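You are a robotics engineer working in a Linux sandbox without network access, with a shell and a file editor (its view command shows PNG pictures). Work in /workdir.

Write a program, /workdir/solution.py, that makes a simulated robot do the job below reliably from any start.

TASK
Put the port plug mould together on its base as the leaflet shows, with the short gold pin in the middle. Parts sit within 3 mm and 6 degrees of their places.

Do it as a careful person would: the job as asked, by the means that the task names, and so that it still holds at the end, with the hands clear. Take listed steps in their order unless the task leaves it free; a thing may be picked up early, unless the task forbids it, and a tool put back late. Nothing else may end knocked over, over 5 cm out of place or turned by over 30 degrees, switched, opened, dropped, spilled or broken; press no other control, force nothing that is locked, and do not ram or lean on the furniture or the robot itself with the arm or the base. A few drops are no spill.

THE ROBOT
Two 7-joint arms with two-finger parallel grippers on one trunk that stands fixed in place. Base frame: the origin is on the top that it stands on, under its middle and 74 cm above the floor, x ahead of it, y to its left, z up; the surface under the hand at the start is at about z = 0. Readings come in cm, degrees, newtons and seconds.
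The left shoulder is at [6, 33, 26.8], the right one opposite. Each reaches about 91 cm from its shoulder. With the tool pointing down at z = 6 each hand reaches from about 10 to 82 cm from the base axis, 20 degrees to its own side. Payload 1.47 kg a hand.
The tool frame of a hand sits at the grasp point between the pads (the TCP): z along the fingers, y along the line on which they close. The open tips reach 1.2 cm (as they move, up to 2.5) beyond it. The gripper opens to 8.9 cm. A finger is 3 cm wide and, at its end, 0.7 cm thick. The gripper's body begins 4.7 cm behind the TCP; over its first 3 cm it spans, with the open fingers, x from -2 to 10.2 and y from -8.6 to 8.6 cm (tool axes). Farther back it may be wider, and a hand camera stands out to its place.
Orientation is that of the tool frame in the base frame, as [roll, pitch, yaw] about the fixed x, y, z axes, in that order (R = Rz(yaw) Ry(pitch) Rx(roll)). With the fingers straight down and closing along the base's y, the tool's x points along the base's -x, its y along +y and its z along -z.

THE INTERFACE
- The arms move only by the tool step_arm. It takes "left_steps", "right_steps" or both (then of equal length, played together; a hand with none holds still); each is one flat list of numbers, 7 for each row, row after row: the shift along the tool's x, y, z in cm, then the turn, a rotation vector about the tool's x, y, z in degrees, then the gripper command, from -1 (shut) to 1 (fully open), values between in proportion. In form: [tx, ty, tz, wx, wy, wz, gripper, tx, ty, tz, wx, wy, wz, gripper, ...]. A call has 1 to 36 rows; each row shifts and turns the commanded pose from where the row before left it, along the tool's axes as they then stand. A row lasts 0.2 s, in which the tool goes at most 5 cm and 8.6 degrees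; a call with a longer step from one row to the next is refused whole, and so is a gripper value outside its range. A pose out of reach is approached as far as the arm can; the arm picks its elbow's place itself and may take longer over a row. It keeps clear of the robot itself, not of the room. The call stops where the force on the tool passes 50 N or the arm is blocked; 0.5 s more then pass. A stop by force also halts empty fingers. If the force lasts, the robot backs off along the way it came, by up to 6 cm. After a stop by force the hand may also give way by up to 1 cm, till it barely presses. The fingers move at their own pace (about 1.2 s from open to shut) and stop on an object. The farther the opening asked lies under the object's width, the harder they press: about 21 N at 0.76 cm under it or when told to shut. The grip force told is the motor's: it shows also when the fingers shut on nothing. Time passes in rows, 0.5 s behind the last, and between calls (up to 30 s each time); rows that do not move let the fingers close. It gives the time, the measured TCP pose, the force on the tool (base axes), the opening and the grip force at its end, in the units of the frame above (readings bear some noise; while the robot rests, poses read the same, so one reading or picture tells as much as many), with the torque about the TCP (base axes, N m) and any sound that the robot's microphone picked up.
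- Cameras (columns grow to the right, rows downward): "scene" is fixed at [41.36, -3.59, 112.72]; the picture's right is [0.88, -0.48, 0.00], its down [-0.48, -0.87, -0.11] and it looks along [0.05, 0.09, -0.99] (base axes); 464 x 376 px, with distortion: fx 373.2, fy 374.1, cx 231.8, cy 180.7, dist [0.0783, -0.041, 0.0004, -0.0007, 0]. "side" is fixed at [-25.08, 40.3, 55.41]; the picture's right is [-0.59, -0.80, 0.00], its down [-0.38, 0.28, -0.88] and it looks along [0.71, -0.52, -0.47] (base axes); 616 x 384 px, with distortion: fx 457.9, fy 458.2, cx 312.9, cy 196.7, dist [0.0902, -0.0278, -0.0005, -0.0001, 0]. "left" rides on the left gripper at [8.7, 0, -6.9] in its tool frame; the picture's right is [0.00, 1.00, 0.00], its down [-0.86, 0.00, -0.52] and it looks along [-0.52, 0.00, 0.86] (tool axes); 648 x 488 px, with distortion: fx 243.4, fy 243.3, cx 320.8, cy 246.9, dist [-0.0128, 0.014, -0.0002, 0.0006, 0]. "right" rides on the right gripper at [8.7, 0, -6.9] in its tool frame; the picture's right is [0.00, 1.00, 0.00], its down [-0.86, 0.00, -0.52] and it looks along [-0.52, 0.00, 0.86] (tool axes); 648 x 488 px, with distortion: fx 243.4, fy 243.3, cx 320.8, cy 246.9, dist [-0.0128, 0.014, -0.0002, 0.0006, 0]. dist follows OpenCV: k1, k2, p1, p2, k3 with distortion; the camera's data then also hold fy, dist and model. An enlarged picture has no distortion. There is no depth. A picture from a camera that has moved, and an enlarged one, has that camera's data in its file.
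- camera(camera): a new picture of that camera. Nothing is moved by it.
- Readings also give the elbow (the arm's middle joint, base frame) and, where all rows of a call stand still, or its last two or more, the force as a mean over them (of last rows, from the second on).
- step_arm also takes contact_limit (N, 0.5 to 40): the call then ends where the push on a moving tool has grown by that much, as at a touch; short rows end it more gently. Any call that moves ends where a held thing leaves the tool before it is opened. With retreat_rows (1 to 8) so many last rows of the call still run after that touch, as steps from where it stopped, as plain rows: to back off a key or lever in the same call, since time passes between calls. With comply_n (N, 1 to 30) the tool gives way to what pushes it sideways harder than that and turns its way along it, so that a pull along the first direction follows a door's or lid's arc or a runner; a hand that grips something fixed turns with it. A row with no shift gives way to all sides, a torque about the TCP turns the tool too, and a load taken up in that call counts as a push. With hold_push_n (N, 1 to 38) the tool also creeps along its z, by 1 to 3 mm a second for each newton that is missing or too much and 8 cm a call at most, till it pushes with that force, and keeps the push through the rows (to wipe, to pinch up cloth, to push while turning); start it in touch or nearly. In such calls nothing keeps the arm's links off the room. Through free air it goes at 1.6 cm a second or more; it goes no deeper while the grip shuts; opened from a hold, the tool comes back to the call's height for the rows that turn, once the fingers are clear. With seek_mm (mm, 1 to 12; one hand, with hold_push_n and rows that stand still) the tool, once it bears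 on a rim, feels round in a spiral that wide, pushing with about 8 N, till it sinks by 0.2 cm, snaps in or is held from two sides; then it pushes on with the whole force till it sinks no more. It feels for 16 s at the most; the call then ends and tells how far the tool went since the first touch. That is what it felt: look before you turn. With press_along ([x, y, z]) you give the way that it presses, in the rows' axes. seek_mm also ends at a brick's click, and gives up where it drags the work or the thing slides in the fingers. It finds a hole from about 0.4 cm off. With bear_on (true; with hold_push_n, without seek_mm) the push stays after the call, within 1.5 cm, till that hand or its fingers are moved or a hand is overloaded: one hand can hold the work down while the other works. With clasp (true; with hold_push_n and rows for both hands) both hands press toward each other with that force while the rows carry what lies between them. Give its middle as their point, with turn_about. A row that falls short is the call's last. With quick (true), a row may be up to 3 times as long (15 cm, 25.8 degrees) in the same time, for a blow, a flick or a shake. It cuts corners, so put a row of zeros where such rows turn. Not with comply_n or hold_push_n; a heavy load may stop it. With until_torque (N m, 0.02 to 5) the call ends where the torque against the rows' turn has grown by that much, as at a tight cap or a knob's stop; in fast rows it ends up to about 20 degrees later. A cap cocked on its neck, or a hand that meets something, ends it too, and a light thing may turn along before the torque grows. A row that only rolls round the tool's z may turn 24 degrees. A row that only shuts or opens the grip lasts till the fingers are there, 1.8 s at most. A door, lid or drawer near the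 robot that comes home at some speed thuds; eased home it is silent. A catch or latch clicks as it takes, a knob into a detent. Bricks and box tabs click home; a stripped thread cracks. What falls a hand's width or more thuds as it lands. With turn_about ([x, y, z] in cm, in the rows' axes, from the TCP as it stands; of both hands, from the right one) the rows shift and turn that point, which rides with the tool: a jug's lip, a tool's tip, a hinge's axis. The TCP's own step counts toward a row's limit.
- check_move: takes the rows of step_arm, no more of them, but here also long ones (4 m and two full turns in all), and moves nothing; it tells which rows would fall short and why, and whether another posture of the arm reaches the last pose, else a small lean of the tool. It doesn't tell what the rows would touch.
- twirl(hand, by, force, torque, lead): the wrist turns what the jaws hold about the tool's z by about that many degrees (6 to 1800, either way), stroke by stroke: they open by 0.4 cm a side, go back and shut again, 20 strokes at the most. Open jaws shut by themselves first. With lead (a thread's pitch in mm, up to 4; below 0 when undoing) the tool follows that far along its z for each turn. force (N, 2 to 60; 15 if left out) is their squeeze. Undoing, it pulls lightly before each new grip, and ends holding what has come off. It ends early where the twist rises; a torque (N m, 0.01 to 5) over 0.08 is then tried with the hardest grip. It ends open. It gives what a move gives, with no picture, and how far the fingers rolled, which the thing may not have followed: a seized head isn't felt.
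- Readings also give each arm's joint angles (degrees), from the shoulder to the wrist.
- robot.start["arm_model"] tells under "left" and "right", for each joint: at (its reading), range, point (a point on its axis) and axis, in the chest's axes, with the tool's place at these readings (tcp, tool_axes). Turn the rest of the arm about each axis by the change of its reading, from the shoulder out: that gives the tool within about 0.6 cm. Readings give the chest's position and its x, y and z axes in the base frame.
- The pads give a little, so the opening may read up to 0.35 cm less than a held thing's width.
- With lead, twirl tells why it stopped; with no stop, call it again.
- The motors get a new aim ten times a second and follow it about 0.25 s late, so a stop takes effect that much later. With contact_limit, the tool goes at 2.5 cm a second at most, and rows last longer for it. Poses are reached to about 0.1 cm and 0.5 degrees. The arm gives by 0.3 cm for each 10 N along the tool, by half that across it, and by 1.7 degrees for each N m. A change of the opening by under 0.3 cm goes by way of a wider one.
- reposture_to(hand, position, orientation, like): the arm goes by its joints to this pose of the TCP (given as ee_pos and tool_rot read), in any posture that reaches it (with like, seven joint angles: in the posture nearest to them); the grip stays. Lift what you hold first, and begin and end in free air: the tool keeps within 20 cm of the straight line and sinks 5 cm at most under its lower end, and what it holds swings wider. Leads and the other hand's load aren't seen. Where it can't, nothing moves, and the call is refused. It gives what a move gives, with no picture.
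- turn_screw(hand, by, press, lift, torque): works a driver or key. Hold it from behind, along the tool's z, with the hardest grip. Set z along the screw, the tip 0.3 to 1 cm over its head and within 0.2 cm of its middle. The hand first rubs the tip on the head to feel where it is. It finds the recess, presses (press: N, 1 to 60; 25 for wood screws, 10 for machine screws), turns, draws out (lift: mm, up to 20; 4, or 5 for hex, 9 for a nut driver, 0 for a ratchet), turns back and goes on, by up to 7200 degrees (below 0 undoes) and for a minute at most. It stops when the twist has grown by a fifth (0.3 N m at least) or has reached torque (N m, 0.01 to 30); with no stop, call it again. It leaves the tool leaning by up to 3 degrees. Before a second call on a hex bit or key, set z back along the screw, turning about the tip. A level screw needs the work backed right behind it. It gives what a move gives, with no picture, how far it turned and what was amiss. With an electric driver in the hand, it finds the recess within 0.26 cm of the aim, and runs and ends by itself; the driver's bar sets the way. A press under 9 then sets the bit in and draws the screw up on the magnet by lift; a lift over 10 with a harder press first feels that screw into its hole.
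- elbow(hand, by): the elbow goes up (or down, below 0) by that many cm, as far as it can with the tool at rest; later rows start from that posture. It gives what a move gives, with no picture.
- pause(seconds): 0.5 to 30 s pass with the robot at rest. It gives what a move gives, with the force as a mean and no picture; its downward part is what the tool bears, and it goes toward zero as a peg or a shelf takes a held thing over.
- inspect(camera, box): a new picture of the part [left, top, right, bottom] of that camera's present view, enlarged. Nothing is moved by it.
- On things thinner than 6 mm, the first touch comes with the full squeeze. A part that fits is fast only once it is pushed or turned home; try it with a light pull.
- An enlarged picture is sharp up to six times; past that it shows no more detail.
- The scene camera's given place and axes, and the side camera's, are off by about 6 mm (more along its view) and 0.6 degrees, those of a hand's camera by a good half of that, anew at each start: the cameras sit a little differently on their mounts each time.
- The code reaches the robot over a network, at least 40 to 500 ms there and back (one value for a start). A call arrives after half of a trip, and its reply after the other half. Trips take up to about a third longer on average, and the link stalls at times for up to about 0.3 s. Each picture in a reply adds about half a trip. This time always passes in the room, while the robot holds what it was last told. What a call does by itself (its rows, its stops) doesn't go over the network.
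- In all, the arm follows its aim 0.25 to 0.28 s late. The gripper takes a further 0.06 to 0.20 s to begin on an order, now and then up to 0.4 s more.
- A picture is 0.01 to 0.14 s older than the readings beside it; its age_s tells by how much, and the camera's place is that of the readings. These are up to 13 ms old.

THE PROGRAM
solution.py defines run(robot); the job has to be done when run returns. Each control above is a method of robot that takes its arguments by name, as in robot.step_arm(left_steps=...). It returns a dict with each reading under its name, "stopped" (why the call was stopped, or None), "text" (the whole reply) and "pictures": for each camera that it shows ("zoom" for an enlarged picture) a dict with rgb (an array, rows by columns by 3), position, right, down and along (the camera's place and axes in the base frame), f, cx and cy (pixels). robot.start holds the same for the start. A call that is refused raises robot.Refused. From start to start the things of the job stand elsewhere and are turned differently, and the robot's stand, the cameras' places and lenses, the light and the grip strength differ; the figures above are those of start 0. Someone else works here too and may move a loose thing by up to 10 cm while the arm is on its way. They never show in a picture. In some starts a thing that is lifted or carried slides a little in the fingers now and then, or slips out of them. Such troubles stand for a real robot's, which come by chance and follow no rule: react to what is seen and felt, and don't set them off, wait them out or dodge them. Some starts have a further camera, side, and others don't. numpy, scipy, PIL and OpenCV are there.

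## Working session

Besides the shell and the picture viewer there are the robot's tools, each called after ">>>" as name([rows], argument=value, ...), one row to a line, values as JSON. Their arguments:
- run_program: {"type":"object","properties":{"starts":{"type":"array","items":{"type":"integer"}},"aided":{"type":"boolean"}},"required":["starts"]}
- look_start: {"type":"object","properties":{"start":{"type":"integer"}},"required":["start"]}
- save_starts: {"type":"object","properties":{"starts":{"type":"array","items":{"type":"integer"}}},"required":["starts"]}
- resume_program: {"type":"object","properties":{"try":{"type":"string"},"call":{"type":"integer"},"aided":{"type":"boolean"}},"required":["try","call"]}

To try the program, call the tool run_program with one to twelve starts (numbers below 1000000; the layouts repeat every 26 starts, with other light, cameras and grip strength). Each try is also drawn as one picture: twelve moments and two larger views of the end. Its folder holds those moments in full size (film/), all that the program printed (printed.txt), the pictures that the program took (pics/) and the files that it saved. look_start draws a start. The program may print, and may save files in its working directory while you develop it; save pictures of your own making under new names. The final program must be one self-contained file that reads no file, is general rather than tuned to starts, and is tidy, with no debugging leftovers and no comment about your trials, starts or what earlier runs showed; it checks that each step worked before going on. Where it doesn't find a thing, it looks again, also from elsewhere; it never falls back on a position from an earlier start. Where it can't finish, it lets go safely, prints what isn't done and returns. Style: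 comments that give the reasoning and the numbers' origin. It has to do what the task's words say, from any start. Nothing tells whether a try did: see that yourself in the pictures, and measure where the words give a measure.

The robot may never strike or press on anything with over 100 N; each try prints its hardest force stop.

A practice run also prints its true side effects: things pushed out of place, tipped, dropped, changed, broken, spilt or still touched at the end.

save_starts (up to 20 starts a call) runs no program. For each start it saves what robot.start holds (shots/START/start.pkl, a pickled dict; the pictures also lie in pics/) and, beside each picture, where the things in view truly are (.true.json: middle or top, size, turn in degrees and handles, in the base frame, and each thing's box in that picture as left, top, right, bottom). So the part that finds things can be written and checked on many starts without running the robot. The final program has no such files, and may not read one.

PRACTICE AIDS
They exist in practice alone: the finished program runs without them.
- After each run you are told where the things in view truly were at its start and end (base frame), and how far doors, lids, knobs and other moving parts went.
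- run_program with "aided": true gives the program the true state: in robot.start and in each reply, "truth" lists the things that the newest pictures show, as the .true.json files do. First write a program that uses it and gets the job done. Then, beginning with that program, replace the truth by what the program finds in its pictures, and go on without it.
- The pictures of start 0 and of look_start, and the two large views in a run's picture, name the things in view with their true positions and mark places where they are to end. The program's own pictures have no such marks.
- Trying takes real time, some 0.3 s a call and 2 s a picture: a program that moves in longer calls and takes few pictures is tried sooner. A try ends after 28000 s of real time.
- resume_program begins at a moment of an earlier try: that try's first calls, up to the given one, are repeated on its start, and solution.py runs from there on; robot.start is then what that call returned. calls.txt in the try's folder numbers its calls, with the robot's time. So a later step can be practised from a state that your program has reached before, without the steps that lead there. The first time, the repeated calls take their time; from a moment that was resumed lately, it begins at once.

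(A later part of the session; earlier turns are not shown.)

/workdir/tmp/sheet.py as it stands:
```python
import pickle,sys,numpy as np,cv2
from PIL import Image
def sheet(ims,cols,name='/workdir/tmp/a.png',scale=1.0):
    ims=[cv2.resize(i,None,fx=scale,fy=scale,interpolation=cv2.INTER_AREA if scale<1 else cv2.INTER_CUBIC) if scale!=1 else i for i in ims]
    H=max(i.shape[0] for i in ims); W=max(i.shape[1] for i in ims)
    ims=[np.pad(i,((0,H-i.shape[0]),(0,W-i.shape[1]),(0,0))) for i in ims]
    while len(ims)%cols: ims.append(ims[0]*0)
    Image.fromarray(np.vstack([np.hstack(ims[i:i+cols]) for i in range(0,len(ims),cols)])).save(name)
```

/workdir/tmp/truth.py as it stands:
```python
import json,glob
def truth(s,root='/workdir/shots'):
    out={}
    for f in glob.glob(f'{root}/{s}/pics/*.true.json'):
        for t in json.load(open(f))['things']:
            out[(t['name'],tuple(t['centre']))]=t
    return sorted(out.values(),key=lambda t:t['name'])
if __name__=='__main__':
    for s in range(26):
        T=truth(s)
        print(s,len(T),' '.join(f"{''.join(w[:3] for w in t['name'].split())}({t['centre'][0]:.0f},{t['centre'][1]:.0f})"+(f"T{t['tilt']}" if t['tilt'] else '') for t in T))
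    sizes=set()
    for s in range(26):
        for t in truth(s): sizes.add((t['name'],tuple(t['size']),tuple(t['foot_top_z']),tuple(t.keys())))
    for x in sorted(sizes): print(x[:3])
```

```bash
cd /workdir; cat src/65_choose.py src/80_job.py
```

```text
# ---------------------------------------------------------------------------
# Choosing how to get a part to its seat
# ---------------------------------------------------------------------------

class Move:
    """What to do next with a part. After the visit up it is seated, or set down by the visit down, or drawn along a way."""

    def __init__(self, part, up, down=None, way=None, cost=0.0):
        self.part, self.up, self.down, self.way, self.cost = part, up, down, way, cost


class Planner(Scene):
    def visit(self, hand, part, poses, hold, but=(), **options):
        if part and part.fallen:
            # A fallen part lies close to what it rests on or has rolled against.
            options = {"margin": 0.1, "plays": (0.75, 0.45, 0.25), **options}
        space = self.space(hand, part, *but, other_parked=True)
        return best_visit(space, hand, self.rig.posture(hand), poses, hold, **options)

    def step_for(self, part):
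        return next(step for step in STEPS[len(self.placed):] if step.kind is part.kind)

    def seat_visit(self, hand, step, hold, but=()):
        """The way to set a part on its seat from that hold, or None; but are things that will be gone by then."""
        # Only the bush and the ring stand clear of pins and pillars; all else is held from the long sides.
        yaws = range(0, 360, 30 if step.kind in (BUSH, RING) else 180)
        seats = [self.table @ flat(step.x, 0, yaw, step.foot) for yaw in yaws]
        return self.visit(hand, None, seats, hold, but, margin=0.05, plays=(0.4,), plumb=True)

    def free_places(self, hand, part):
        """A few new places for the part, well apart, with room for the fingers, and handy for this arm."""
        room = max(part.kind.radius, part.kind.height / 2) + 3
        spans = [np.arange(low + room + 5, high - room - 5, 2) for low, high in zip(TABLE_LOW, TABLE_HIGH)]
        places = moved(self.table, grid(*spans, [0.2]))
        feet = [Thing(Shape(rods=[(*chain.shoulder[:2], 12, 0, 30)])) for chain in self.rig.chains.values()]
        gaps = np.min([thing.distance(places) for thing in self.things(part)]
                      + [thing.distance(places) - 4 for thing in self.room + feet], 0) - room
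        # The arm is most at ease about 48 cm from its shoulder; the nearer the base, the shorter the carry.
        costs = (np.abs(length(places[:, :2] - self.rig.chains[hand].shoulder[:2]) - 48)
                 + 0.3 * length(places - self.table[:3, 3]) - 2 * np.minimum(gaps, 4))
        chosen = [part.middle[:2]]
        for place in places[gaps > 0][np.argsort(costs[gaps > 0]), :2]:
            if len(chosen) <= 5 and length(place - chosen).min() > 10:
                chosen.append(place)
        return chosen[1:]

    def table_visit(self, hand, part, hold, rest=0, anyhow=False):
        """The way to set the part down from that hold in that rest, or None.

        Unless any way will do, it must be possible to take it from there to its seat, or to its next rest.
        """
        kind = part.kind
        fingers = np.vstack([gripper(hold.width + play).corners() for play in (0, 1)])
        fall = max(TIP_CLEARANCE - moved(hold.tool(kind.rests[rest]), fingers)[:, 2].min(), 0)
        for place in self.free_places(hand, part) if fall < FALL + 0.15 else ():
            poses = [flat(*place, yaw) @ kind.rests[rest] for yaw in range(0, 360, 20)]
            if rest and not anyhow:
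                onward = [self.visit(hand, part, poses, later) for later in turning_holds(kind, rest)[1][:3]]
                poses = [twin for visit in onward if visit for twin in Part(kind, visit.pose).twins()]
            visit = poses and self.visit(hand, part, [shift(z=fall) @ pose for pose in poses], hold)
            if visit and (rest or anyhow or self.plan(part, False, shift(z=-fall) @ visit.pose)):
                return visit
        return None

    def plan(self, part, by_table, pose=None, chance=None):
        """The move that takes a standing part to its seat, or first to a better place on the table; or None.

        pose is where an earlier move would leave the part; with chance, any posture may take it up.
        """
        resting = part if pose is None else Part(part.kind, pose)
        gone = [other for other in self.loose if other is part or other.astray]
        for rank, group in enumerate(holds(part.kind)):
            options = []
            for hold, hand in itertools.product(group, HANDS):
                up = self.visit(hand, resting, resting.twins(), hold, [part], chance=chance)
                down = up and (self.table_visit(hand, part, hold) if by_table else self.seat_visit(hand, self.step_for(part), hold, gone))
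                if down:
                    # A change of hands takes a little longer.
                    cost = 3 * rank + up.cost + down.cost + (hand != self.hand)
                    options.append(Move(part, up, down if by_table else None, cost=cost))
            if options:
                return min(options, key=lambda move: move.cost)
        return None

    def carry(self, part, hold, rest, chance):
        """The move that takes a part in this hold and sets it down in that rest, or None."""
        for hand in sorted(HANDS, key=lambda hand: hand != self.hand):
            up = self.visit(hand, part, part.twins(), hold, chance=chance)
            down = up and self.table_visit(hand, part, hold, rest)
            if down:
                return Move(part, up, down)
        return None

    def plan_turn(self, part, chance):
        """A move that turns a part that has tipped over a quarter turn toward standing, or None."""
        rest, turning = turning_holds(part.kind, part.rest) if part.rest else (0, [])
        return next(filter(None, (self.carry(part, hold, rest, chance) for hold in turning)), None)

    def plan_rescue(self, part, chance):
        """A move that takes a fallen part, as it is, to where there is room to work on it; or None."""
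        space, tried = self.space(self.hand, part, other_parked=True), []
        for hold in rescue_holds(part.kind, part.rest) if part.fallen else ():
            tools = hold.tool(part.twins())
            # Where the arm can't reach one hold, it won't reach its near likes either.
            like = sum(length(twist(hold.pose @ inverse(other.pose))) < 5 for other in tried)
            if like < 3 and space.hand_gaps(tools, gripper(hold.width + 0.5), 0.1).max() > 0:
                move = self.carry(part, hold, part.rest, chance)
                if move:
                    return move
                tried.append(hold)
        return None

    def drag_ways(self, part):
        """A few free shifts along the table after which the part can be taken up."""
        pose, ways = part.resting(), []
        inward = math.degrees(math.atan2(*(self.table - pose)[1::-1, 3]))
        skin, others = moved(pose, part.shape.skin()), self.things(part) + self.room
        for distance, aside in itertools.product((6, 10, 14, 19), (0, 25, -25, 50, -50, 75, -75, 100, -100)):
            way = moved(turn("z", inward + aside), (distance, 0, 0))
            swept = np.vstack([skin + way * share for share in spaced(0, 1, 1 / distance)])
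            gaps = np.min([thing.distance(swept) for thing in others], 0)
            # The way must keep 0.6 cm from all else, or as much as the part has now.
            if len(ways) < 5 and gaps.min() > min(0.6, gaps[:len(skin)].min() - 0.1) and self.on_table(swept).all():
                # One cm short must do as well, since the part lags a little.
                short = flat(*(pose[:3, 3] + way * (1 - 1 / distance))[:2], yaw_of(pose))
                if any(self.plan(part, by_table, short) for by_table in (False, True)):
                    ways.append(way)
        return ways

    def plan_drag(self, part, chance):
        """A move that draws a flat part, by pressing on its top, to where it can be taken up; or None."""
        ways = self.drag_ways(part) if part.kind.radius > 2 * part.kind.height and lean_of(part.pose) < 45 else []
        # The tips may press anywhere along a plate, the nearer its middle the better.
        end = max(part.shape.corners()[:, 0].max() - 2.5, 0)
        for along, tilt, hand in itertools.product(dict.fromkeys((0, end, -end)), (0, 25, -25, 45, 60), HANDS):
            hold, space = pressing_hold(part.kind, tilt), self.space(hand, part, other_parked=True)
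            poses, shape = [part.resting() @ flat(along, 0, yaw) for yaw in range(0, 360, 15)], gripper(hold.width)
            while poses and ways:
                visit = best_visit(space, hand, self.rig.posture(hand), poses, hold, plays=(0,), chance=chance)
                if visit is None:
                    break
                tool = hold.tool(visit.pose)
                low = space.follow(visit.posture, [shift(*visit.knee) @ tool, tool], shape)
                for way in ways if low is not None else ():
                    line = np.array([shift(*(way * share)) @ tool for share in spaced(0, 1, 0.1)])
                    if space.hand_gaps(line, shape, 0.25).min() > 0 and space.follow(low, line[2::2], shape) is not None:
                        return Move(part, visit, way=way)
                poses = [pose for pose in poses if not np.array_equal(pose, visit.pose)]
        return None

    def best_move(self, parts, chance, may_seat=True):
        """The best move with one of these parts: the fewer moves are left to its seat, the better."""
        standing = [part for part in parts if not part.fallen]
        for by_table in (False, True) if may_seat else (True,):
            options = [self.plan(part, by_table, chance=chance) for part in standing]
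            if any(options):
                return min(filter(None, options), key=lambda move: move.cost)
        moves = (plan(part, chance) for plan in (self.plan_turn, self.plan_rescue, self.plan_drag) for part in parts)
        return next(filter(None, moves), None)

    def choose(self, step):
        """The next move toward this step: with one of its parts, or first with another that is astray or in the way."""
        strays = sorted((part for part in self.loose if part.astray and part.kind is not RACK), key=lambda part: -part.heights().max())
        for chance, stray in itertools.product((None, self.chance), strays):
            move = self.best_move([stray], chance)
            if move:
                return move
        parts = [part for part in self.loose if part.kind is step.kind]
        # Nothing is seated over a part that has come to rest on the mould.
        blocking = [stray for stray in strays if (np.abs(moved(inverse(self.table), stray.middle)[:2]) < (8, 3.5)).all()]
        parts = blocking or parts
        near = sorted(((min(other.distance(part.middle[None])[0] for part in parts), i, other)
                       for i, other in enumerate(self.loose) if other not in parts and other.kind is not RACK and other.foot != RACK_FLOOR))
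        for chance in (None, self.chance):
            move = None if blocking else self.best_move(parts, chance)
            for gap, _, other in near[:3]:
                if move is None and gap < 18:
                    self.forget(other)
                    helps = self.best_move(parts, chance, not blocking)
                    self.loose.append(other)
                    move = helps and self.best_move([other], None, may_seat=False)
            if move:
                return move
        raise Setback(f"no way to take up the {parts[0].kind.name}")


# ---------------------------------------------------------------------------
# The job
# ---------------------------------------------------------------------------

class Job(Handler):
    def __init__(self, robot):
        super().__init__(robot)
        self.released = None    # where a part has just left the fingers, unless it was set on the table
        self.tries = 0          # to seat the part from its present hold
        self.searches = 0       # for the next step's part, in vain

    def prepare(self):
        self.find_room()
        # The arm farther from the wall has more room, so it comes last and stays for the survey.
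        for hand in sorted(HANDS, key=lambda hand: -moved(inverse(self.table), self.rig.chains[hand].shoulder)[1]):
            self.calibrate(hand)
        self.survey()

    def advance(self):
        """Does the next thing that the job needs."""
        step = STEPS[len(self.placed)]
        self.lost = {kind: place for kind, place in self.lost.items() if kind in self.missing()}
        if self.held:
            self.tries += 1
            visit = self.held.kind is step.kind and self.tries <= 3 and self.seat_visit(self.hand, step, self.hold)
            if not visit:
                return self.put_away()
            self.seat(step, visit)
            self.released = visit.pose[:3, 3]
        elif self.released is not None:
            self.review(step)
        elif self.lost:
            self.search(next(iter(self.lost)))
        elif not any(part.kind is step.kind for part in self.loose):
            self.searches += 1
            if self.searches > 1:
                raise Stuck(f"the {step.kind.name} is not to be found")
            self.search(step.kind)
        else:
            self.searches = 0
            self.fetch(step)

    def fetch(self, step):
        for part in self.loose:
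            # The search for a part may show it on its seat after all.
            if part.kind is step.kind and length(moved(inverse(self.table), part.pose[:3, 3]) - (step.x, 0, step.foot)) < 0.2:
                if part.slant < 2 and not part.rest and (part.kind.round or abs(wrapped(yaw_of(inverse(self.table) @ part.pose), 180)) < 2):
                    self.forget(part)
                    part.pose = self.table @ flat(step.x, 0, 0, step.foot)
                    part.foot = step.foot
                    return self.placed.append(part)
        move = self.choose(step)
        log('=== MOVE', move.part.kind.name, move.up.hand, _p(move.part.pose), 'rest', move.part.rest, 'tool', _p(move.up.hold.tool(move.up.pose)), 'drag' if move.way is not None else ('put', _p(move.down.pose)) if move.down else 'seat')
        if move.way is not None:
            return self.drag(move.part, move.up, move.way)
        # A part that is bound for the table is not to be tried on its seat.
        self.tries = 3 * bool(move.down)
        self.take(move.part, move.up)
        if move.down:
            self.set_down(self.visit(self.hand, None, [move.down.pose], self.hold) or move.down)

    def put_away(self):
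        """Sets the held part down, to be taken afresh."""
        for anyhow, rest in itertools.product((False, True), range(len(self.held.kind.rests))):
            visit = self.table_visit(self.hand, self.held, self.hold, rest, anyhow)
            if visit:
                return self.set_down(visit)
        raise Setback(f"no place to set the {self.held.kind.name} down")

    def review(self, step):
        """After a part has left the fingers: finds out how far the mould really is."""
        near, self.released = length(self.released[:2] - self.table[:2, 3]) < 10, None
        part = near and step.kind in self.missing() and self.find_seated(step)
        if part:
            self.placed.append(part)
        # The pins stand loose till the retainer plate is on, so any of them may have been knocked over.
        if self.placed and self.placed[-1].kind in PINS:
            pins, self.placed = self.placed[1:], self.placed[:1]
            self.loose += pins
            for its_step, pin in zip(STEPS[1:], pins):
                self.forget(pin)
                pin = pin if pin is part else self.find_seated(its_step)
                # One that would stand in the way of a missing one must come out again.
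                if pin:
                    (self.placed if its_step is STEPS[len(self.placed)] else self.loose).append(pin)

    def recover(self):
        """After a setback: takes note of a part that has left the fingers, and gets the hand clear."""
        self.rig.rest()
        try:
            self.check_grip()
        except Setback:
            self.released = self.lost[self.held.kind] = self.rig.tool(self.hand)[:3, 3]
            self.held = None
            # Shut fingers might still catch on it.
            self.rig.open(self.hand, self.below[0].opening if self.below else FULL_OPENING)
        self.back_out()

    def assemble(self):
        """A step takes three to ten actions, a fall some more; it is given up when they bring no progress."""
        reasons, farthest = [], 0
        while len(self.placed) < len(STEPS):
            if len(self.placed) > farthest:
                reasons, farthest = [], len(self.placed)
            reasons.append(None)
            try:
                self.advance()
            except Setback as setback:
                reasons[-1] = str(setback)
                log('SETBACK', setback); print('setback', STEPS[len(self.placed)].kind.name, str(setback)[:100])
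                for _ in range(2):
                    with contextlib.suppress(Setback):
                        self.recover()
                        break
            if len(reasons) > 70 or reasons[-1] and reasons.count(reasons[-1]) > 7:
                raise Stuck(reasons[-1] or "too many moves have come to nothing")

    def finish(self):
        """Leaves the hands empty and clear."""
        for action in (self.recover, lambda: self.held and self.put_away(), *[functools.partial(self.park, hand) for hand in HANDS]):
            with contextlib.suppress(Setback):
                action()


def run(robot):
    job = Job(robot)
    try:
        job.prepare()
        job.assemble()
    except (Setback, Stuck) as setback:
        print(f"Stopped: {setback}. Not fitted: {', '.join(step.kind.name for step in STEPS[len(job.placed):])}.")
    else:
        print("The mould is put together.")
    if job.hand:
        job.finish()
```

```bash
cd /workdir; cat src/70_hands.py
```

```text
# ---------------------------------------------------------------------------
# Handling: taking a part up, setting it down, drawing it along, and seating it
# ---------------------------------------------------------------------------

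TOUCH = 4                # N: well over the force readings' noise of about 1 N
# Where to try a part that has landed on a rim. The bores leave 0.5 mm all round, and the hand scatters by as much.
TAPS = [moved(turn("z", 137.5 * n), (0.04 * math.sqrt(n), 0, 0)) for n in range(14)]


class Handler(Planner):
    def __init__(self, robot):
        super().__init__(robot)
        self.below = None    # while the hand is down on a visit: that visit, and the tool pose at its end

    def move(self, goal):
        """A move through what should be free air, which ends at a touch."""
        stop = self.rig.line(self.hand, goal, contact_limit=TOUCH)
        if stop:
            raise Setback(stop)
        self.rig.sample(self.hand)

    def back_out(self):
        """Leaves a visit by the way that was checked for it."""
        if self.below:
            (visit, end), self.below = self.below, None
            rig, hand = self.rig, self.hand
            rise = end[2, 3] + visit.knee[2] - rig.aims[hand][2, 3]
            stop = rise > 0.1 and rig.line(hand, shift(*visit.knee * rise / visit.knee[2]) @ rig.aims[hand], pace=0.5)
            if not stop and rise > -0.5 and length((rig.aims[hand] - shift(*visit.knee) @ end)[:2, 3]) > 1:
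                stop = rig.line(hand, shift(*visit.knee) @ end)
            stop = stop or rig.line(hand, shift(*visit.high) @ end)
            if stop:
                self.below = visit, end
                raise Setback(stop)

    def come_down(self, part, visit):
        """Brings the open hand to the knee over a loose part, looking again on the way. Gives the tool pose below."""
        rig, hand = self.rig, visit.hand
        # The visit's pose may be one of the part's twins, or a spot on its top.
        twin = inverse(part.resting()) @ visit.pose
        self.park(HANDS[hand == "left"])
        rig.open(hand, visit.opening)
        self.travel(hand, visit.posture)
        self.check_round(hand, part.middle)
        for at_knee in (False, True):
            if part not in self.loose or self.refit(hand, part) is False:
                raise Setback(f"the {part.kind.name} is not where it was")
            self.below = visit, visit.hold.tool(part.pose @ twin)
            if not at_knee:
                self.move(shift(*visit.knee) @ self.below[1])
        return self.below[1]

    def take(self, part, visit):
        rig, hand = self.rig, visit.hand
        end = self.come_down(part, visit)
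        try:
            self.move(end)
        except Setback:
            # The fingers may have shifted it, or it doesn't lie as was thought.
            self.lose(part)
            raise
        self.forget(part)
        part.pose = end @ visit.hold.pose
        view = rig.look_at(hand, part)
        found = fit(part, [view], freedom(xy=0.1, yaw=0.5), self.things())
        self.held, self.hold = part, Hold(part.kind, inverse(rig.tool(hand)) @ found.pose, visit.hold.width)
        # The pads bring the part to their middle.
        self.hold.pose[1, 3] -= moved(self.hold.pose, part.kind.middle)[1]
        rig.open(hand, 0)
        log('gripped', part.kind.name, rig.width(hand), rig.now[hand + '_gripper_force'], self.hold.pose[:3,3]-visit.hold.pose[:3,3])
        self.check_grip()
        self.below = visit, rig.aims[hand]
        self.back_out()
        self.see_held()

    def check_grip(self):
        if self.held and abs(self.rig.width(self.hand) - self.hold.width) > 0.4:
            raise Setback(f"the {self.held.kind.name} is not in the fingers")

    def see_held(self):
        """Measures how the part sits in the fingers."""
        self.check_grip()
        rig, part, hold = self.rig, self.held, self.hold
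        view = rig.look_at(self.hand, Thing(part.shape, rig.tool(self.hand) @ hold.pose))
        tool = rig.tool(self.hand)
        part.pose = tool @ hold.pose
        found = fit_held(part, view, tool, self.things())
        log('hold', (inverse(tool) @ found.pose - hold.pose)[:3, 3], twist(inverse(tool) @ found.pose @ inverse(hold.pose)), f'{found.share:.2f}', 'SLID' if found.share < 0.55 or length((found.pose - part.pose)[:3, 3]) > 0.12 else '')
        part.pose, hold.pose = found.pose, inverse(tool) @ found.pose

    def let_go(self, opening):
        self.held.pose = self.rig.tool(self.hand) @ self.hold.pose
        self.held = None
        self.rig.open(self.hand, opening)
        self.below = self.below[0], self.rig.tool(self.hand)
        self.back_out()

    def set_down(self, visit):
        """Sets the held part on the table."""
        rig, hand, part = self.rig, self.hand, self.held
        self.travel(hand, visit.posture)
        self.see_held()
        self.check_round(hand, visit.pose[:3, 3])
        self.below = visit, self.hold.tool(visit.pose)
        self.move(shift(*visit.knee) @ self.below[1])
        self.see_held()
        self.move(shift(z=0.5) @ self.hold.tool(visit.pose))
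        # The table takes the part's weight first, so a light push shows that it is down.
        rig.line(hand, shift(z=-1) @ rig.aims[hand], pace=0.15, contact_limit=TOUCH)
        self.check_grip()
        self.let_go(visit.opening)
        rest = part.kind.rests[Part(part.kind, visit.pose).rest]
        part.pose, part.foot = flat(*part.middle[:2], yaw_of(part.pose @ inverse(rest))) @ rest, 0.0
        self.loose.append(part)
        # On its side it may have rolled.
        if not part.rest:
            self.refit(hand, part)
        elif not self.inspect(part):
            self.lose(part)

    def drag(self, part, visit, way):
        """Presses on a flat part and draws it along. The finger tips hold much better than the table, at 0.35."""
        rig, hand = self.rig, visit.hand
        end = self.come_down(part, visit)
        self.move(shift(z=0.3) @ end)
        rig.line(hand, shift(z=-1.2) @ rig.aims[hand], pace=0.15, contact_limit=TOUCH)
        start, down = rig.tool(hand), (-rig.aims[hand][2, :3]).tolist()
        rig.line(hand, shift(*way) @ rig.aims[hand], pace=0.4, hold_push_n=7, press_along=down)
        part.pose = shift(*(rig.tool(hand) - start)[:2, 3]) @ part.pose
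        # The push has left the arm's own aim under the hand, and only a free hand shows where it is.
        rig.line(hand, shift(z=1.2) @ rig.aims[hand], pace=0.5)
        rig.sample(hand)
        self.back_out()
        if part.fallen:
            self.lose(part)
        elif self.refit(hand, part) is False:
            self.spot_parts(hand)

    def host_of(self, step):
        return next(part for part in [self.base] + self.placed if part.kind is step.host)

    def see_mould(self, host):
        """Measures the base and the host anew, since each posture has its own small error. Gives the picture."""
        view = self.rig.look_at(self.hand, host)
        for thing in dict.fromkeys((self.base, host)) if view else ():
            others = self.things(thing) + [self.held] * bool(self.held)
            found = fit(thing, [view], freedom(xy=0.1, z=0.03, yaw=0.3), others)
            if found.share > 0.6 and found.count > 20:
                if thing is self.base:
                    self.rebase(found.pose)
                thing.pose = found.pose
        return view

    def line_up(self, step, visit):
        """The tool pose that has the held part on its seat, from new pictures of both."""
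        host = self.host_of(step)
        self.see_held()
        self.see_mould(host)
        seat = moved(host.pose, (step.x, 0, step.foot - host.foot))
        # The visit says which way round; the planned ways are multiples of 30 degrees.
        yaw = yaw_of(host.pose) + 30 * round(yaw_of(inverse(self.table) @ visit.pose) / 30)
        end = self.hold.tool(flat(*seat[:2], yaw, seat[2]))
        self.below = visit, end
        return end

    def seat(self, step, visit):
        """Lines the held part up over its seat, from high up and again from nearby, and sets it there."""
        planned = moved(self.hold.tool(visit.pose), (0, 0, -10))
        self.travel(self.hand, visit.posture)
        for rise in (1.2, 0.3):
            end = self.line_up(step, visit)
            # A part that has only slid down leaves the hand more room; one that has swung shifts the hand's body.
            if length((moved(end, (0, 0, -10)) - planned)[:2]) > 0.6:
                raise Setback(f"the {step.kind.name} has swung, so the hand's way must be checked again")
            self.move(shift(z=step.entry - step.foot + rise) @ end)
        self.push_home(step, visit, end)
        self.let_go(visit.opening)

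    def push_home(self, step, visit, end):
        """Lowers the part till it bears on its seat. Where it catches, it is lifted a little and tried again."""
        rig, hand = self.rig, self.hand
        tare, depth, is_pin = rig.felt(hand), step.entry - step.foot, step.kind in PINS

        def lower(aim, height, pace, limit):
            """Gives how high over its seat the part stays, and the aim that a push from the side asks for, if any."""
            stop = rig.line(hand, shift(z=height) @ aim, pace=pace, contact_limit=limit)
            push = (rig.felt(hand) - tare)[:2]
            self.check_grip()
            off = (rig.tool(hand) - end)[:3, 3]
            log('lowered', step.kind.name, _p(inverse(self.table) @ rig.tool(hand) @ self.hold.pose), 'off', off[:2], f'left {off[2]:.2f} of {depth:.1f}', bool(stop), rig.now[hand + '_force'] - tare)
            return off[2], [shift(*off[:2] + 0.04 * push / length(push)) @ end] if length(push) > 1.5 else []

        # At the entry it may meet a rim or a loose pin's tip, so the push is light.
        aim = end
        for tap in TAPS:
            left, asked = lower(aim, max(depth - 0.5, -0.25), 0.2, TOUCH if is_pin else 7)
            if left < depth - 0.22:
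                break
            if is_pin and 0 < left - depth < 0.3:
                self.correct_depth(left - depth)
            rig.line(hand, shift(z=0.3) @ rig.aims[hand])
            end = self.line_up(step, visit)
            aim = next(iter(asked), shift(*tap) @ end)
            rig.line(hand, shift(z=depth + 0.3) @ aim)
        else:
            raise Setback(f"the {step.kind.name} doesn't go in")
        # A pin's head is home by now. Other parts only rub from here on, or catch 0.8 cm or more over their seats.
        aim = next(iter(asked), aim)
        for tap in TAPS[1:9]:
            if is_pin:
                return
            left, asked = lower(aim, -0.25, 0.5, 12)
            if left < 0.35:
                return
            rig.line(hand, shift(z=0.3) @ rig.aims[hand])
            aim = next(iter(asked), shift(*tap) @ end)
            rig.line(hand, shift(z=left + 0.3) @ aim)
        raise Setback(f"the {step.kind.name} doesn't go home")

    def correct_depth(self, lower):
        """Touch has shown the held part to hang lower than thought: it is that much farther along the line of sight."""
        foot = self.hold.pose[:3, 3]
        sight = foot - (self.rig.lenses[self.hand] @ self.rig.mounts[self.hand])[:3, 3]
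        self.hold.pose = shift(*sight * lower / -(sight @ self.hold.pose[:3, 2])) @ self.hold.pose

    def see_seated(self, step):
        """The part, if the hand's camera shows it on its seat."""
        host = self.host_of(step)
        view = self.see_mould(host)
        if view is None:
            return None
        part = Part(step.kind, host.pose @ shift(step.x, 0, step.foot - host.foot), step.foot)
        found = fit(part, [view], freedom(xy=0.1, z=0.03 * step.kind.radius, yaw=0 if step.kind.round else 1), self.things())
        log('seated', part.kind.name, (inverse(part.pose) @ found.pose)[:3, 3], found.share, found.count, colour_share(Part(part.kind, found.pose), view, self.things()))
        return Part(step.kind, found.pose, step.foot) if found.share > 0.55 and length((found.pose - part.pose)[:3, 3]) < 0.25 else None

    def find_seated(self, step):
        """The part, if it is on its seat as seen from where the hand is, or else from one of two sides."""
        seat, part = moved(self.table, (step.x, 0, step.foot)), self.see_seated(step)
        for headings in (range(-120, 0, 30), range(30, 121, 30)):
            if not part and self.aim_camera(self.hand, seat, 25, [(heading, 0) for heading in headings]):
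                part = self.see_seated(step)
        if not part:
            self.lost.setdefault(step.kind, seat)
        return part
```

```bash
cd /workdir; cat dev/build.py dev/debug.py dev/exp9.py dev/ed.py; cat tmp/t60.py tmp/t25.py tmp/t55.py tmp/ev.sh
```

```text
import glob,sys
src=''.join(open(f).read() for f in sorted(glob.glob('/workdir/src/[0-9]*.py')))
for t in sys.argv[1:]: src+='\n\n'+open(f'/workdir/dev/{t}.py').read()
compile(src,'s','exec'); open('/workdir/solution.py','w').write(src); print(len(src.splitlines()),'lines')
# ---- development only: logging ----
import time as _time, pickle as _pickle, os as _os, sys as _sys
np.set_printoptions(precision=2,suppress=True,linewidth=200)
_LOG=open('log.txt','w'); _os.makedirs('fits',exist_ok=True); _N=[0,0]; _RIG=[None]
def log(*a):
    print(f'[{_N[0]} t{_RIG[0].now["time"] if _RIG[0] else 0:.0f} c{_time.process_time():.0f}]',*a,file=_LOG,flush=True)
def _p(T): return f'({T[0,3]:.2f},{T[1,3]:.2f},{T[2,3]:.2f} yaw{yaw_of(T):.1f} lean{min(lean_of(T),180-lean_of(T)):.1f})'
class _Spy:
    def __init__(s,robot): s.r=robot; s.start=robot.start; s.Refused=robot.Refused
    def __getattr__(s,name):
        f=getattr(s.r,name)
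        def call(**k):
            _N[0]+=1
            try: r=f(**k)
            except s.r.Refused as e:
                log("REFUSED",name,e,np.round(k.get("like",0))); raise
            odd={a:b for a,b in r.items() if a not in s.start and 'mean force' not in a and 'joints allow' not in a and 'stopped' not in a and b is not None}
            if odd and name not in('camera','inspect'): log('  reply',odd)
            if r.get('truth'): s.truth=r['truth']
            return r
        return call
_init=Rig.__init__
def _i(s,robot): _init(s,_Spy(robot)); _RIG[0]=s
Rig.__init__=_i
_rows=Rig.rows
def _r(s,hand,poses,**k):
    stop=_rows(s,hand,poses,**k); T=s.tool(hand); n=s.now
    log(f'rows {hand[0]} n{len(poses)}',k or '',_p(T),'off',T[:3,3]-poses[-1][:3,3],twist(T@inverse(poses[-1])),'F',n[hand+'_force'],'w',n[hand+'_gripper_width'],'q',s.posture(hand).round(0).astype(int),(stop or '')[:110])
    return stop
Rig.rows=_r
_swing=Rig.swing
def _s(s,hand,goal,*a):
    n=_N[0]; stop=_swing(s,hand,goal,*a); T=s.tool(hand)
    log(f'swing {hand[0]} x{_N[0]-n}',_p(T),'off',T[:3,3]-s.aims[hand][:3,3],'q',s.posture(hand).round(0).astype(int),'dq',(s.posture(hand)-goal).round(0).astype(int),'F',s.now[hand+'_force'],'w',s.now[hand+'_gripper_width'],stop or '')
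    return stop
Rig.swing=_s
_look=Rig.look
def _l(s,camera,points=None):
    v=_look(s,camera,points)
    if v is not None: v.n=_N[0]; v.cam=camera; v.readings={k:x for k,x in s.now.items() if k not in('pictures','text','truth','arm_model')}; v.mount=s.mounts[camera].copy()
    if v is not None: _pickle.dump((v.cam,v.readings,v.mount,v.told),open(f'fits/{v.n:04d}.pkl','wb'))
    return v
Rig.look=_l
_fit=fit
def _name(shape): return next((k.name for k in [BASE,RACK]+[s.kind for s in STEPS] if k.shape is shape),'other').replace(' ','_')
def fit(thing,views,loose,others=(),reach=0.3,about=None,mount=None):
    f=_fit(thing,views,loose,others,reach,about,mount)
    log('fit',_name(thing.shape),[getattr(v,'n',0) for v in views],_p(f.pose),'d',f.pose[:3,3]-thing.pose[:3,3],twist(f.pose@inverse(thing.pose)),f'share {f.share:.2f} n{f.count}',*((mount[:3,3],twist(mount)) if mount is not None else ()))
    if len(views)==1 and getattr(views[0],'n',0):
        v=views[0]; im=v.rgb.copy(); P,uv,n=outline(Thing(thing.shape,f.pose),v,others)
        if len(P):
            g,ok=nearest_edges(v,uv,n,2)
            for p,o in zip(uv,ok&(abs(g)<1.2)): cv2.circle(im,(int(p[0]*16),int(p[1]*16)),20,(0,255,0) if o else (255,0,255),-1,cv2.LINE_AA,4)
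        _N[1]+=1; cv2.putText(im,f'{v.n} {_name(thing.shape)} {f.share:.2f}',(5,24),0,0.8,(255,255,0),2)
        cv2.imwrite(f'fits/{v.n:04d}_{_N[1]:04d}_{_name(thing.shape)}.jpg',im[...,::-1])
    return f
class _P(_pickle.Pickler):
    def __init__(s,f):
        super().__init__(f); G=globals(); s.ids={id(v):k for k,v in G.items() if isinstance(v,(Kind,Shape)) or (isinstance(v,type) and v.__module__==Kind.__module__)}
        s.ids.update({id(v.shape):k+'.shape' for k,v in G.items() if isinstance(v,Kind)}); s.ids.update({id(x):f'STEPS[{i}]' for i,x in enumerate(STEPS)})
    def persistent_id(s,o): return 'None' if isinstance(o,_Spy) else s.ids.get(id(o))
class _U(_pickle.Unpickler):
    def persistent_load(s,k): return eval(k,globals())
def _vs(s): d=dict(s.__dict__); d.update(_slopes={},_colours=None,_covered=None); return d
View.__getstate__=_vs
def _dump(o,name):
    with open(name,'wb') as f: _P(f).dump(o)
def _load(name): return _U(open(name,'rb')).load()
# ---- experiment: the whole job, with parts let go on purpose (starts 1000..1999 only) ----
_START=int(_os.getcwd().split('start')[-1].split('_')[0]); _RNG=np.random.default_rng(_START); _JOB=[None]; _T0=_time.time(); _LIMIT=2100
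_PLAN={k:_RNG.choice(['lift','way','mould'],p=[.65,.15,.2]) for k in range(16) if 1000<=_START<2000 and _RNG.random()<0.28}
_NAMES={'cavity plate':CAVITY,'core insert':INSERT,'core plate':CORE,'cover plate':COVER,'ejector pin':STEEL_PIN,'ejector plate':EJECTOR,'locating ring':RING,'retainer plate':RETAINER,'return spring':SPRING,'spacer block':SPACER,'sprue bush':BUSH,'sprue puller':GOLD_PIN}
_ji=Job.__init__
def _j(s,robot): _ji(s,robot); _JOB[0]=s
Job.__init__=_j
def _truth(kind,tag='TRUTH'):
    for t in _RIG[0].robot.__dict__.get('truth',[]):
        if _NAMES.get(t['name']) is kind: log('NOTE',tag,t['name'],t['centre'],'tilt',t.get('tilt'),'yaw',t.get('yaw'),t.get('foot_top_z'))
def _due(s,mode): return s.held and s.held.kind is STEPS[len(s.placed)].kind and _PLAN.get(len(s.placed))==mode
def _drop(s):
    mode=_PLAN.pop(len(s.placed)); log('NOTE DROP',s.held.kind.name,mode,_p(s.rig.tool(s.hand))); print('DROP',s.held.kind.name,mode)
    s.rig.open(s.hand,s.hold.width+(0.6 if _RNG.random()<0.5 else 2)); s.rig.open(s.hand,0); raise Setback('let go on purpose')
_travel=Scene.travel
def _t(s,hand,posture):
    if _due(s,'way') and hand==s.hand and posture is not PARKED:
        rig=s.rig; shape=s.hold.laden(gripper(rig.width(hand))); start=rig.posture(hand)
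        route=s.space(hand).route(start,posture,shape,s.chance)
        if route:
            at=_RNG.uniform(0.05,0.95)*len(route); i=int(at)
            for via in route[:i]: rig.swing(hand,via)
            a=([start]+route)[i]; rig.swing(hand,a+(route[i]-a)*(at-i)); _drop(s)
    return _travel(s,hand,posture)
Scene.travel=_t
_back=Handler.back_out
def _b(s):
    was=s.below; _back(s)
    if was and _due(s,'lift'): _drop(s)
Handler.back_out=_b
_lu=Handler.line_up
def _u(s,step,visit):
    if _due(s,'mould') and (s.below or _RNG.random()<0.4): _drop(s)
    return _lu(s,step,visit)
Handler.line_up=_u
def _state(s): _dump(dict(loose=s.loose,placed=s.placed,base=s.base,room=s.room,hand=s.hand,q={h:s.rig.posture(h) for h in HANDS}),f'state{_N[0]:04d}.pkl')
_search=Scene.search
def _sv(s,kind):
    log('NOTE SEARCH',kind.name,{k.name:v for k,v in s.lost.items()})
    _search(s,kind)
    log('NOTE FOUND',[(_p(p.pose),p.middle,p.rest,round(p.slant),round(float(p.foot),2)) for p in s.loose if p.kind is kind]); _truth(kind); _state(s)
Scene.search=_sv
_choose=Planner.choose
def _c(s,step):
    try: return _choose(s,step)
    except Setback: _state(s); raise
Planner.choose=_c
_rest=Rig.rest
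def _rs(s):
    if _time.time()-_T0>_LIMIT and not _os.path.exists('late'): open('late','w'); raise Stuck('out of real time')
    _rest(s)
Rig.rest=_rs
def sub(p,*pairs):
    p='/workdir/'+p; s=open(p).read()
    for a,b in pairs:
        assert a in s,(p,a)
        s=s.replace(a,b)
    open(p,'w').write(s)
def between(p,a,b,new):
    p='/workdir/'+p; s=open(p).read(); i=s.index(a); j=s.index(b,i) if b else len(s)
    open(p,'w').write(s[:i]+new+s[j:])
exec(open('/workdir/dev/fake.py').read())
def log(*a): pass
def state(run,n):
    path=glob.glob(f'/workdir/runs/{run}*')[0]; L=int(path.split('start')[1])%26; s=fake(L); st=_load(f'{path}/state{n:04d}.pkl')
    P=lambda t:Part(t.kind,t.pose,t.foot)
    s.base=P(st['base']); s.room=st['room']; s.loose=[P(t) for t in st['loose']]; s.placed=[P(t) for t in st['placed']]; s.hand=st['hand']
    return s
def play(s):
    txt=''; step=STEPS[len(s.placed)]
    for i in range(8):
        t1=time.process_time()
        try: m=s.choose(step)
        except Setback: return txt+f' NONE {time.process_time()-t1:.0f}s'
        part,up=m.part,m.up; h=up.hand; what='drag' if m.way is not None else 'put' if m.down else 'seat'
        txt+=f' <{what} {"" if part.kind is step.kind else part.kind.name} {h[0]} t{tilt_of(up)} w{up.hold.width:.1f}'+(f' r{Part(part.kind,m.down.pose).rest} t{tilt_of(m.down)}' if m.down else '')+f' {time.process_time()-t1:.0f}s>'
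        s.hand=h
        if what=='seat': return txt
        s.forget(part)
        if what=='drag': s.loose.append(Part(part.kind,flat(*(part.middle+m.way)[:2],yaw_of(part.pose))@part.kind.rests[part.rest]))
        else: s.loose.append(Part(part.kind,Part(part.kind,m.down.pose).resting()))
    return txt+' LOOP'
def top(s,c,r=14,name=None):
    im=np.full((600,600,3),255,np.uint8); k=300/r
    for t in sorted(s.things()+s.room,key=lambda t:moved(t.pose,t.shape.corners())[:,2].max()):
        P=moved(t.pose,t.shape.skin()); L=moved(inverse(s.table),P)-moved(inverse(s.table),c)*(1,1,0)
        for p in L[np.argsort(L[:,2])]:
            col=cv2.applyColorMap(np.uint8([[min(p[2]*30,255) if p[2]>0 else 0]]),cv2.COLORMAP_JET)[0,0][::-1]
            cv2.circle(im,(int(300+p[0]*k),int(300-p[1]*k)),3,col.tolist(),-1)
    return im
if __name__=='__main__':
    ims=[]
    for a in sys.argv[1:]:
        run,n=a.split(':'); s=state(run,int(n)); f=[p for p in s.loose if p.fallen]
        for p in f: print(a,p.kind.name,'rest',p.rest,'slant',round(p.slant),'foot',round(p.foot,2),moved(inverse(s.table),p.middle))
        if f: ims.append(top(s,f[0].middle))
        print(a,play(s),flush=True)
    if ims: sheet(ims,min(3,len(ims)),scale=0.75)
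exec(open('/workdir/dev/fake.py').read())
def log(*a): pass
def play(s,steps=STEPS):
    txt=''
    for step in steps:
        if not [p for p in s.loose if p.kind is step.kind]: txt+=f' [no {step.kind.name}]'
        else:
          for k in range(6):
            t1=time.time()
            try: m=s.choose(step)
            except Setback: part=[p for p in s.loose if p.kind is step.kind][0]; s.forget(part); txt+=f' <{step.kind.name}({part.pose[0,3]:.0f},{part.pose[1,3]:.0f},{wrapped(yaw_of(part.pose),180):.0f}) NONE>'; break
            part,up=m.part,m.up; h=up.hand; what='drag' if m.way is not None else 'put' if m.down else 'seat'
            if what!='seat' or tilt_of(up)>15: txt+=f' <{what} {part.kind.name}({part.pose[0,3]:.0f},{part.pose[1,3]:.0f}) {h[0]} t{tilt_of(up)} {time.time()-t1:.0f}s>'
            if s.hand and h!=s.hand:
                if s.space(s.hand).route(s.rig.posture(s.hand),PARKED,gripper(8.8),s.chance) is None: txt+=' NOPARK'
                put(s,s.hand,PARKED)
            s.hand=h; t1=time.time()
            r1=s.space(h).route(s.rig.posture(h),up.posture,gripper(up.opening),s.chance); put(s,h,up.posture); r2=[]
            if what=='drag': part.pose=shift(*m.way)@part.pose
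            else:
                s.forget(part); down=m.down or s.seat_visit(h,step,up.hold)
                r2=s.space(h).route(up.posture,down.posture,up.hold.laden(gripper(up.hold.width)),s.chance); put(s,h,down.posture)
                if m.down: s.loose.append(Part(part.kind,down.pose))
            if r1 is None or r2 is None: txt+=f' NOROUTE {step.kind.name} {r1 is None} {r2 is None}'
            elif len(r1)+len(r2)>5 or time.time()-t1>3: txt+=f' route {step.kind.name} {len(r1)} {len(r2)} {time.time()-t1:.0f}s'
            if what=='seat': break
        s.placed.append(Part(step.kind,s.table@shift(step.x,0,step.foot),step.foot))
    return txt
if __name__=='__main__':
  for n in map(int,sys.argv[1:]):
    t=time.time(); print(n,play(fake(n)),round(time.time()-t),flush=True)
exec(open('/workdir/dev/fake.py').read())
def log(*a): pass
def scenario(seed):
    rng=np.random.default_rng(seed); n=int(rng.integers(26)); s=fake(n); k=int(rng.choice([1,2,3,5,6,7,8,10,11,14]))
    for step in STEPS[:k]:
        s.forget([p for p in s.loose if p.kind is step.kind][0]); s.placed.append(Part(step.kind,s.table@shift(step.x,0,step.foot),step.foot))
    kind=STEPS[k].kind; p=[p for p in s.loose if p.kind is kind][0]; s.forget(p)
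    for _ in range(500):
        t=rng.uniform(0.1,1.3); c=p.middle+(s.table[:3,3]-p.middle)*min(t,1); c=c*(1,1,0)+np.append(rng.normal(size=2)*4,0)
        rest=int(rng.integers(1,len(kind.rests))) if rng.random()<0.85 else 0
        fl=floors_among(s.things(),c[None],0.01)[:,2]; z=rng.choice(fl[fl<11.1] if k<13 else fl)
        q=Part(kind,flat(*c[:2],rng.uniform(0,360),z)@kind.rests[rest],z); sk=moved(q.pose,kind.shape.skin())
        if min(t.distance(sk).min() for t in s.things()+s.room)>-0.02 and length(c[:2])>9: break
    s.loose.append(q); s.hand='right'
    return s,n,k,q
def play(s,k):
    txt=''; step=STEPS[k]
    for other in [p for p in s.loose if p.kind is step.kind][:-1]: s.forget(other); s.room=s.room+[Thing(other.shape,other.pose)]; s.placed_=0
    for i in range(8):
        t1=time.process_time()
        try: m=s.choose(step)
        except Setback: return txt+f' NONE {time.process_time()-t1:.0f}s'
        part,up=m.part,m.up; h=up.hand; what='drag' if m.way is not None else 'put' if m.down else 'seat'
        txt+=f' <{what} {"" if part.kind is step.kind else part.kind.name} {h[0]} t{tilt_of(up)} w{up.hold.width:.1f}'+(f' r{Part(part.kind,m.down.pose).rest} t{tilt_of(m.down)}' if m.down else '')+f' {time.process_time()-t1:.0f}s>'
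        s.hand=h
        if what=='seat': return txt
        s.forget(part); s.loose.append(Part(part.kind,Part(part.kind,m.down.pose).resting()))
    return txt+' LOOP'
if __name__=='__main__':
  for seed in range(int(sys.argv[1]),int(sys.argv[2])):
    s,n,k,q=scenario(seed); l=moved(inverse(s.table),q.middle)
    print(seed,f'L{n} k{k} {q.kind.name} r{q.rest} ({l[0]:.1f},{l[1]:.1f}) z{q.foot:.1f}',play(s,k),flush=True)
#!/bin/bash
# events of a run
grep -E "${3:-=== MOVE|SETBACK|gripped|SLID|lowered|seated|REFUSED|reply|NOTE|EXAMINE|ODD}" /workdir/runs/$1*/log.txt | cut -c1-${2:-190}
```

```bash
cd /workdir; cat dev/lib.py dev/fake.py; ls runs/023_start1020 runs/023_start1026; ls tmp/*.py | tail -30
```

```text
import glob,sys,pickle,time,os
sys.path.insert(0,'/workdir/tmp')
from PIL import Image
for _f in sorted(glob.glob('/workdir/src/[1-8]*.py')): exec(compile(open(_f).read(),_f,'exec'))
from truth import truth
from sheet import sheet
np.set_printoptions(precision=3,suppress=True,linewidth=170)
def draw(view,things,others=(),im=None,scale=1):
    if im is None: im=cv2.resize(view.rgb,None,fx=scale,fy=scale,interpolation=cv2.INTER_CUBIC)
    for t in things:
        P,uv,n=outline(t,view,[o for o in others if o is not t])
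        if not len(P): continue
        g,f=nearest_edges(view,uv,n,2)
        for p,o in zip((uv+0.5)*scale-0.5,f&(abs(g)<1.2)): cv2.circle(im,(int(p[0]*16),int(p[1]*16)),14,(0,255,0) if o else (255,0,255),-1,cv2.LINE_AA,4)
    return im
def fit_dims(make,dims,free,pose,views,loose,others=(),reach=0.15,rounds=6,per_view=False):
    """alternate pose fit and linear dims fit (joint GN with numeric jacobian)"""
    dims=dict(dims); poses=[pose.copy() for v in views]
    for it in range(rounds):
        R=[];G=[];W=[]; nv=len(views); nd=len(free)
        for k,v in enumerate(views):
            pose=poses[k]; sh=make(**dims); eye=moved(inverse(pose),v.eye); L,_=sh.edges(eye); A=moved(pose,L)
            P,uv,n=outline(Thing(sh,pose),v,others)
            idx=np.array([np.argmin(length(A-p)) for p in P])
            w=max(2,reach*v.zoom_at(pose[:3,3])*0.6**it); g,f=nearest_edges(v,uv,n,w)
            pull=np.einsum('ni,nij->nj',n,v.flow(P)); row=np.zeros((len(P),nd+6*nv))
            for j,name in enumerate(free):
                for e in (1e-4,-1e-4):
                    d=dict(dims); d[name]+=e; L2=make(**d).edges(eye)[0]
                    if len(L2)==len(L): break
                row[:,j]=(pull*((moved(pose,L2)-A)[idx]/e)).sum(1)
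            kk=k if per_view else 0
            row[:,nd+6*kk:nd+6*kk+6]=np.hstack([pull,cross(P-pose[:3,3],pull)])
            R.append(row[f]);G.append(g[f]);W.append(np.full(f.sum(),max(.5,w/4)))
        R=np.vstack(R);G=np.concatenate(G);W=np.concatenate(W); st=np.r_[np.full(nd,1/0.3**2),np.tile(1/loose**2,nv)]; x=np.zeros(len(st))
        for _ in range(8):
            w=R.T/(W**2+(G-R@x)**2); x=np.linalg.solve(w@R+np.diag(st),w@G)
        for j,name in enumerate(free): dims[name]+=x[j]
        for k in range(nv):
            kk=k if per_view else 0; poses[k]=nudged(poses[k],x[nd+6*kk:nd+6*kk+6],poses[k][:3,3])
    print(make.__name__,{k:round(float(dims[k]),3) for k in free},'mad',np.median(abs(G-R@x)).round(2),'at',poses[0][:3,3],round(yaw_of(poses[0]),2))
    return dims,poses
def body(d,chains,r=None,own=None):
    r=r or d; out=[Thing(MAST)]
    for h in HANDS:
        q=np.array([r[h+'_joint angles']]); T=frame(Rotation.from_euler('xyz',r[h+'_tool_rot'],degrees=True).as_matrix(),r[h+'_ee_pos'])
        out.append(Thing(Shape(balls=np.c_[chains[h].balls(q)[0],chains[h].radii])))
        out.append(Thing((fingers_and_nose if h==own else gripper)(r[h+'_gripper_width']),T))
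    return out
def start_views(s):
    d=pickle.load(open(f'/workdir/shots/{s}/start.pkl','rb')); C={h:Chain(d,h) for h in HANDS}
    return d,C,{c:View(p,np.eye(4),body(d,C,own=c)) for c,p in d['pictures'].items()}
PAL=np.array([(170,130,90),(30,30,30),(128,128,128),(240,240,240),(0,80,255),(0,160,0),(255,0,0),(255,255,0),(255,110,0)],np.uint8)
NAMES={'cavity plate':CAVITY,'core insert':INSERT,'core plate':CORE,'cover plate':COVER,'ejector pin':STEEL_PIN,'ejector plate':EJECTOR,'locating ring':RING,'retainer plate':RETAINER,'return spring':SPRING,'spacer block':SPACER,'sprue bush':BUSH,'sprue puller':GOLD_PIN}
def true_parts(T):
    return [Part(NAMES[t['name']],flat(*t['centre'][:2],t['yaw'],t['foot_top_z'][0])) for t in T if t['name'] in NAMES]
import json
class Run:
    """views of a debug run, by call number"""
        s.path=path=glob.glob(f'/workdir/runs/{path}*')[0]; n=int(path.split('start')[1])
        s.start=pickle.load(open(f'/workdir/shots/{n%26}/start.pkl','rb')); s.chains={h:Chain(s.start,h) for h in HANDS}
        pics=[f for f in sorted(glob.glob(path+'/pics/*.png'),key=lambda f:int(os.path.basename(f).split('_')[0])) if not os.path.basename(f).startswith('000_')]
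        pk=sorted(glob.glob(path+'/fits/*.pkl')); s.pics={int(os.path.basename(p)[:4]):f for p,f in zip(pk,pics)}
        s.first={c:View(s.picture(f'{path}/pics/000_{c}.png'),np.eye(4),[]) for c in ('left','right','scene')}
    def picture(s,f):
        d=json.load(open(f[:-3]+'json')); d['rgb']=np.array(Image.open(f).convert('RGB')); return d
    def view(s,n):
        cam,r,mount=pickle.load(open(f'{s.path}/fits/{n:04d}.pkl','rb'))[:3]
        d=pickle.load(open(f'{s.path}/fits/{n:04d}.pkl','rb'))
        v=View(s.picture(s.pics[n]),mount,body(s.start,s.chains,r,cam),s.first[cam].wood[:2],d[3] if len(d)>3 else None); v.r=r; v.cam=cam; v.mount=mount
        v.tool=frame(Rotation.from_euler('xyz',r[cam+'_tool_rot'],degrees=True).as_matrix(),r[cam+'_ee_pos']) if cam in HANDS else None
        return v
class _U(pickle.Unpickler):
    def persistent_load(s,k): return eval(k,globals())
def _load(name): return _U(open(name,'rb')).load()
def drops():
    for f in sorted(glob.glob('/workdir/runs/020_*/drop*.pkl')):
        yield f.split('start')[1].replace('/drop','_')[:-4],_load(f)
exec(open('/workdir/dev/lib.py').read())
B=pickle.load(open('/workdir/tmp/bases.pkl','rb')); Lf=pickle.load(open('/workdir/tmp/leaf.pkl','rb'))
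class FakeRobot:
    def __init__(s,n): s.start=pickle.load(open(f'/workdir/shots/{n}/start.pkl','rb'))
def fake(n,cls=None):
    s=(cls or Planner)(FakeRobot(n))
    s.base.pose=B[n] if (inverse(B[n])@Lf[n])[1,3]>0 else B[n]@turn('z',180)
    lp=flat(*Lf[n][:2,3],yaw_of(Lf[n])); s.room=[Thing(LEAFLET,lp@LEAFLET_STANCE),Thing(LEAFLET_FOOT,lp),Thing(MAST)]
    s.loose=true_parts(truth(n)); pins=[p for p in s.loose if p.kind in PINS]; P=np.array([p.pose[:2,3] for p in pins])
    for p in pins: p.foot=2.6
    g=[p for p in pins if p.kind is GOLD_PIN][0]; o=[p for p in pins if p is not g]
    d=o[0].pose[:2,3]-g.pose[:2,3]; d/=length(d); V=s.rig.first.values()
    cands=[Part(RACK,flat(*(P.mean(0)+k*d),math.degrees(math.atan2(d[1],d[0])))) for k in (-2.25,-.75,.75,2.25)]
    cands=[c for c in cands if all(min(length(moved(c.pose,(x,0,0))[:2]-p) for x,_ in RACK_HOLES)<0.5 for p in P)]
    rack=max(cands,key=lambda c:sum(np.nansum(v.coloured(moved(c.pose,grid([-8,-7,7,8],[-1.5,1.5],[4])),('white','grey'))-.5) for v in V))
    s.loose.append(rack)
    for h in HANDS: put(s,h,PARKED)
    return s
def put(s,h,q):
    T=s.rig.chains[h].tools(q[None])[0]; s.rig.now=dict(s.rig.now); s.rig.now[h+'_joint angles']=q; s.rig.now[h+'_ee_pos']=T[:3,3]; s.rig.now[h+'_tool_rot']=Rotation.from_matrix(T[:3,:3]).as_euler('xyz',degrees=True)
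def tilt_of(v): return round(180-lean_of(v.hold.tool(v.pose)))
runs/023_start1020:
calls.txt
film
film.png
fits
log.txt
pics
printed.txt
solution.py
state0447.pkl
state0648.pkl
state0783.pkl
state0860.pkl
state0861.pkl
state0862.pkl
state0863.pkl
state0864.pkl
state0865.pkl
state0866.pkl
state0867.pkl

runs/023_start1026:
calls.txt
film
film.png
fits
log.txt
pics
printed.txt
solution.py
state0123.pkl
state0212.pkl
state0412.pkl
state0413.pkl
state0414.pkl
state0415.pkl
state0416.pkl
state0417.pkl
state0418.pkl
state0419.pkl
tmp/t34.py
tmp/t35.py
tmp/t36.py
tmp/t37.py
tmp/t4.py
tmp/t40.py
tmp/t41.py
tmp/t42.py
tmp/t43.py
tmp/t44.py
tmp/t5.py
tmp/t50.py
tmp/t51.py
tmp/t52.py
tmp/t53.py
tmp/t54.py
tmp/t55.py
tmp/t56.py
tmp/t57.py
tmp/t58.py
tmp/t59.py
tmp/t6.py
tmp/t60.py
tmp/t61.py
tmp/t62.py
tmp/t7.py
tmp/t8.py
tmp/t9.py
tmp/top.py
tmp/truth.py
```

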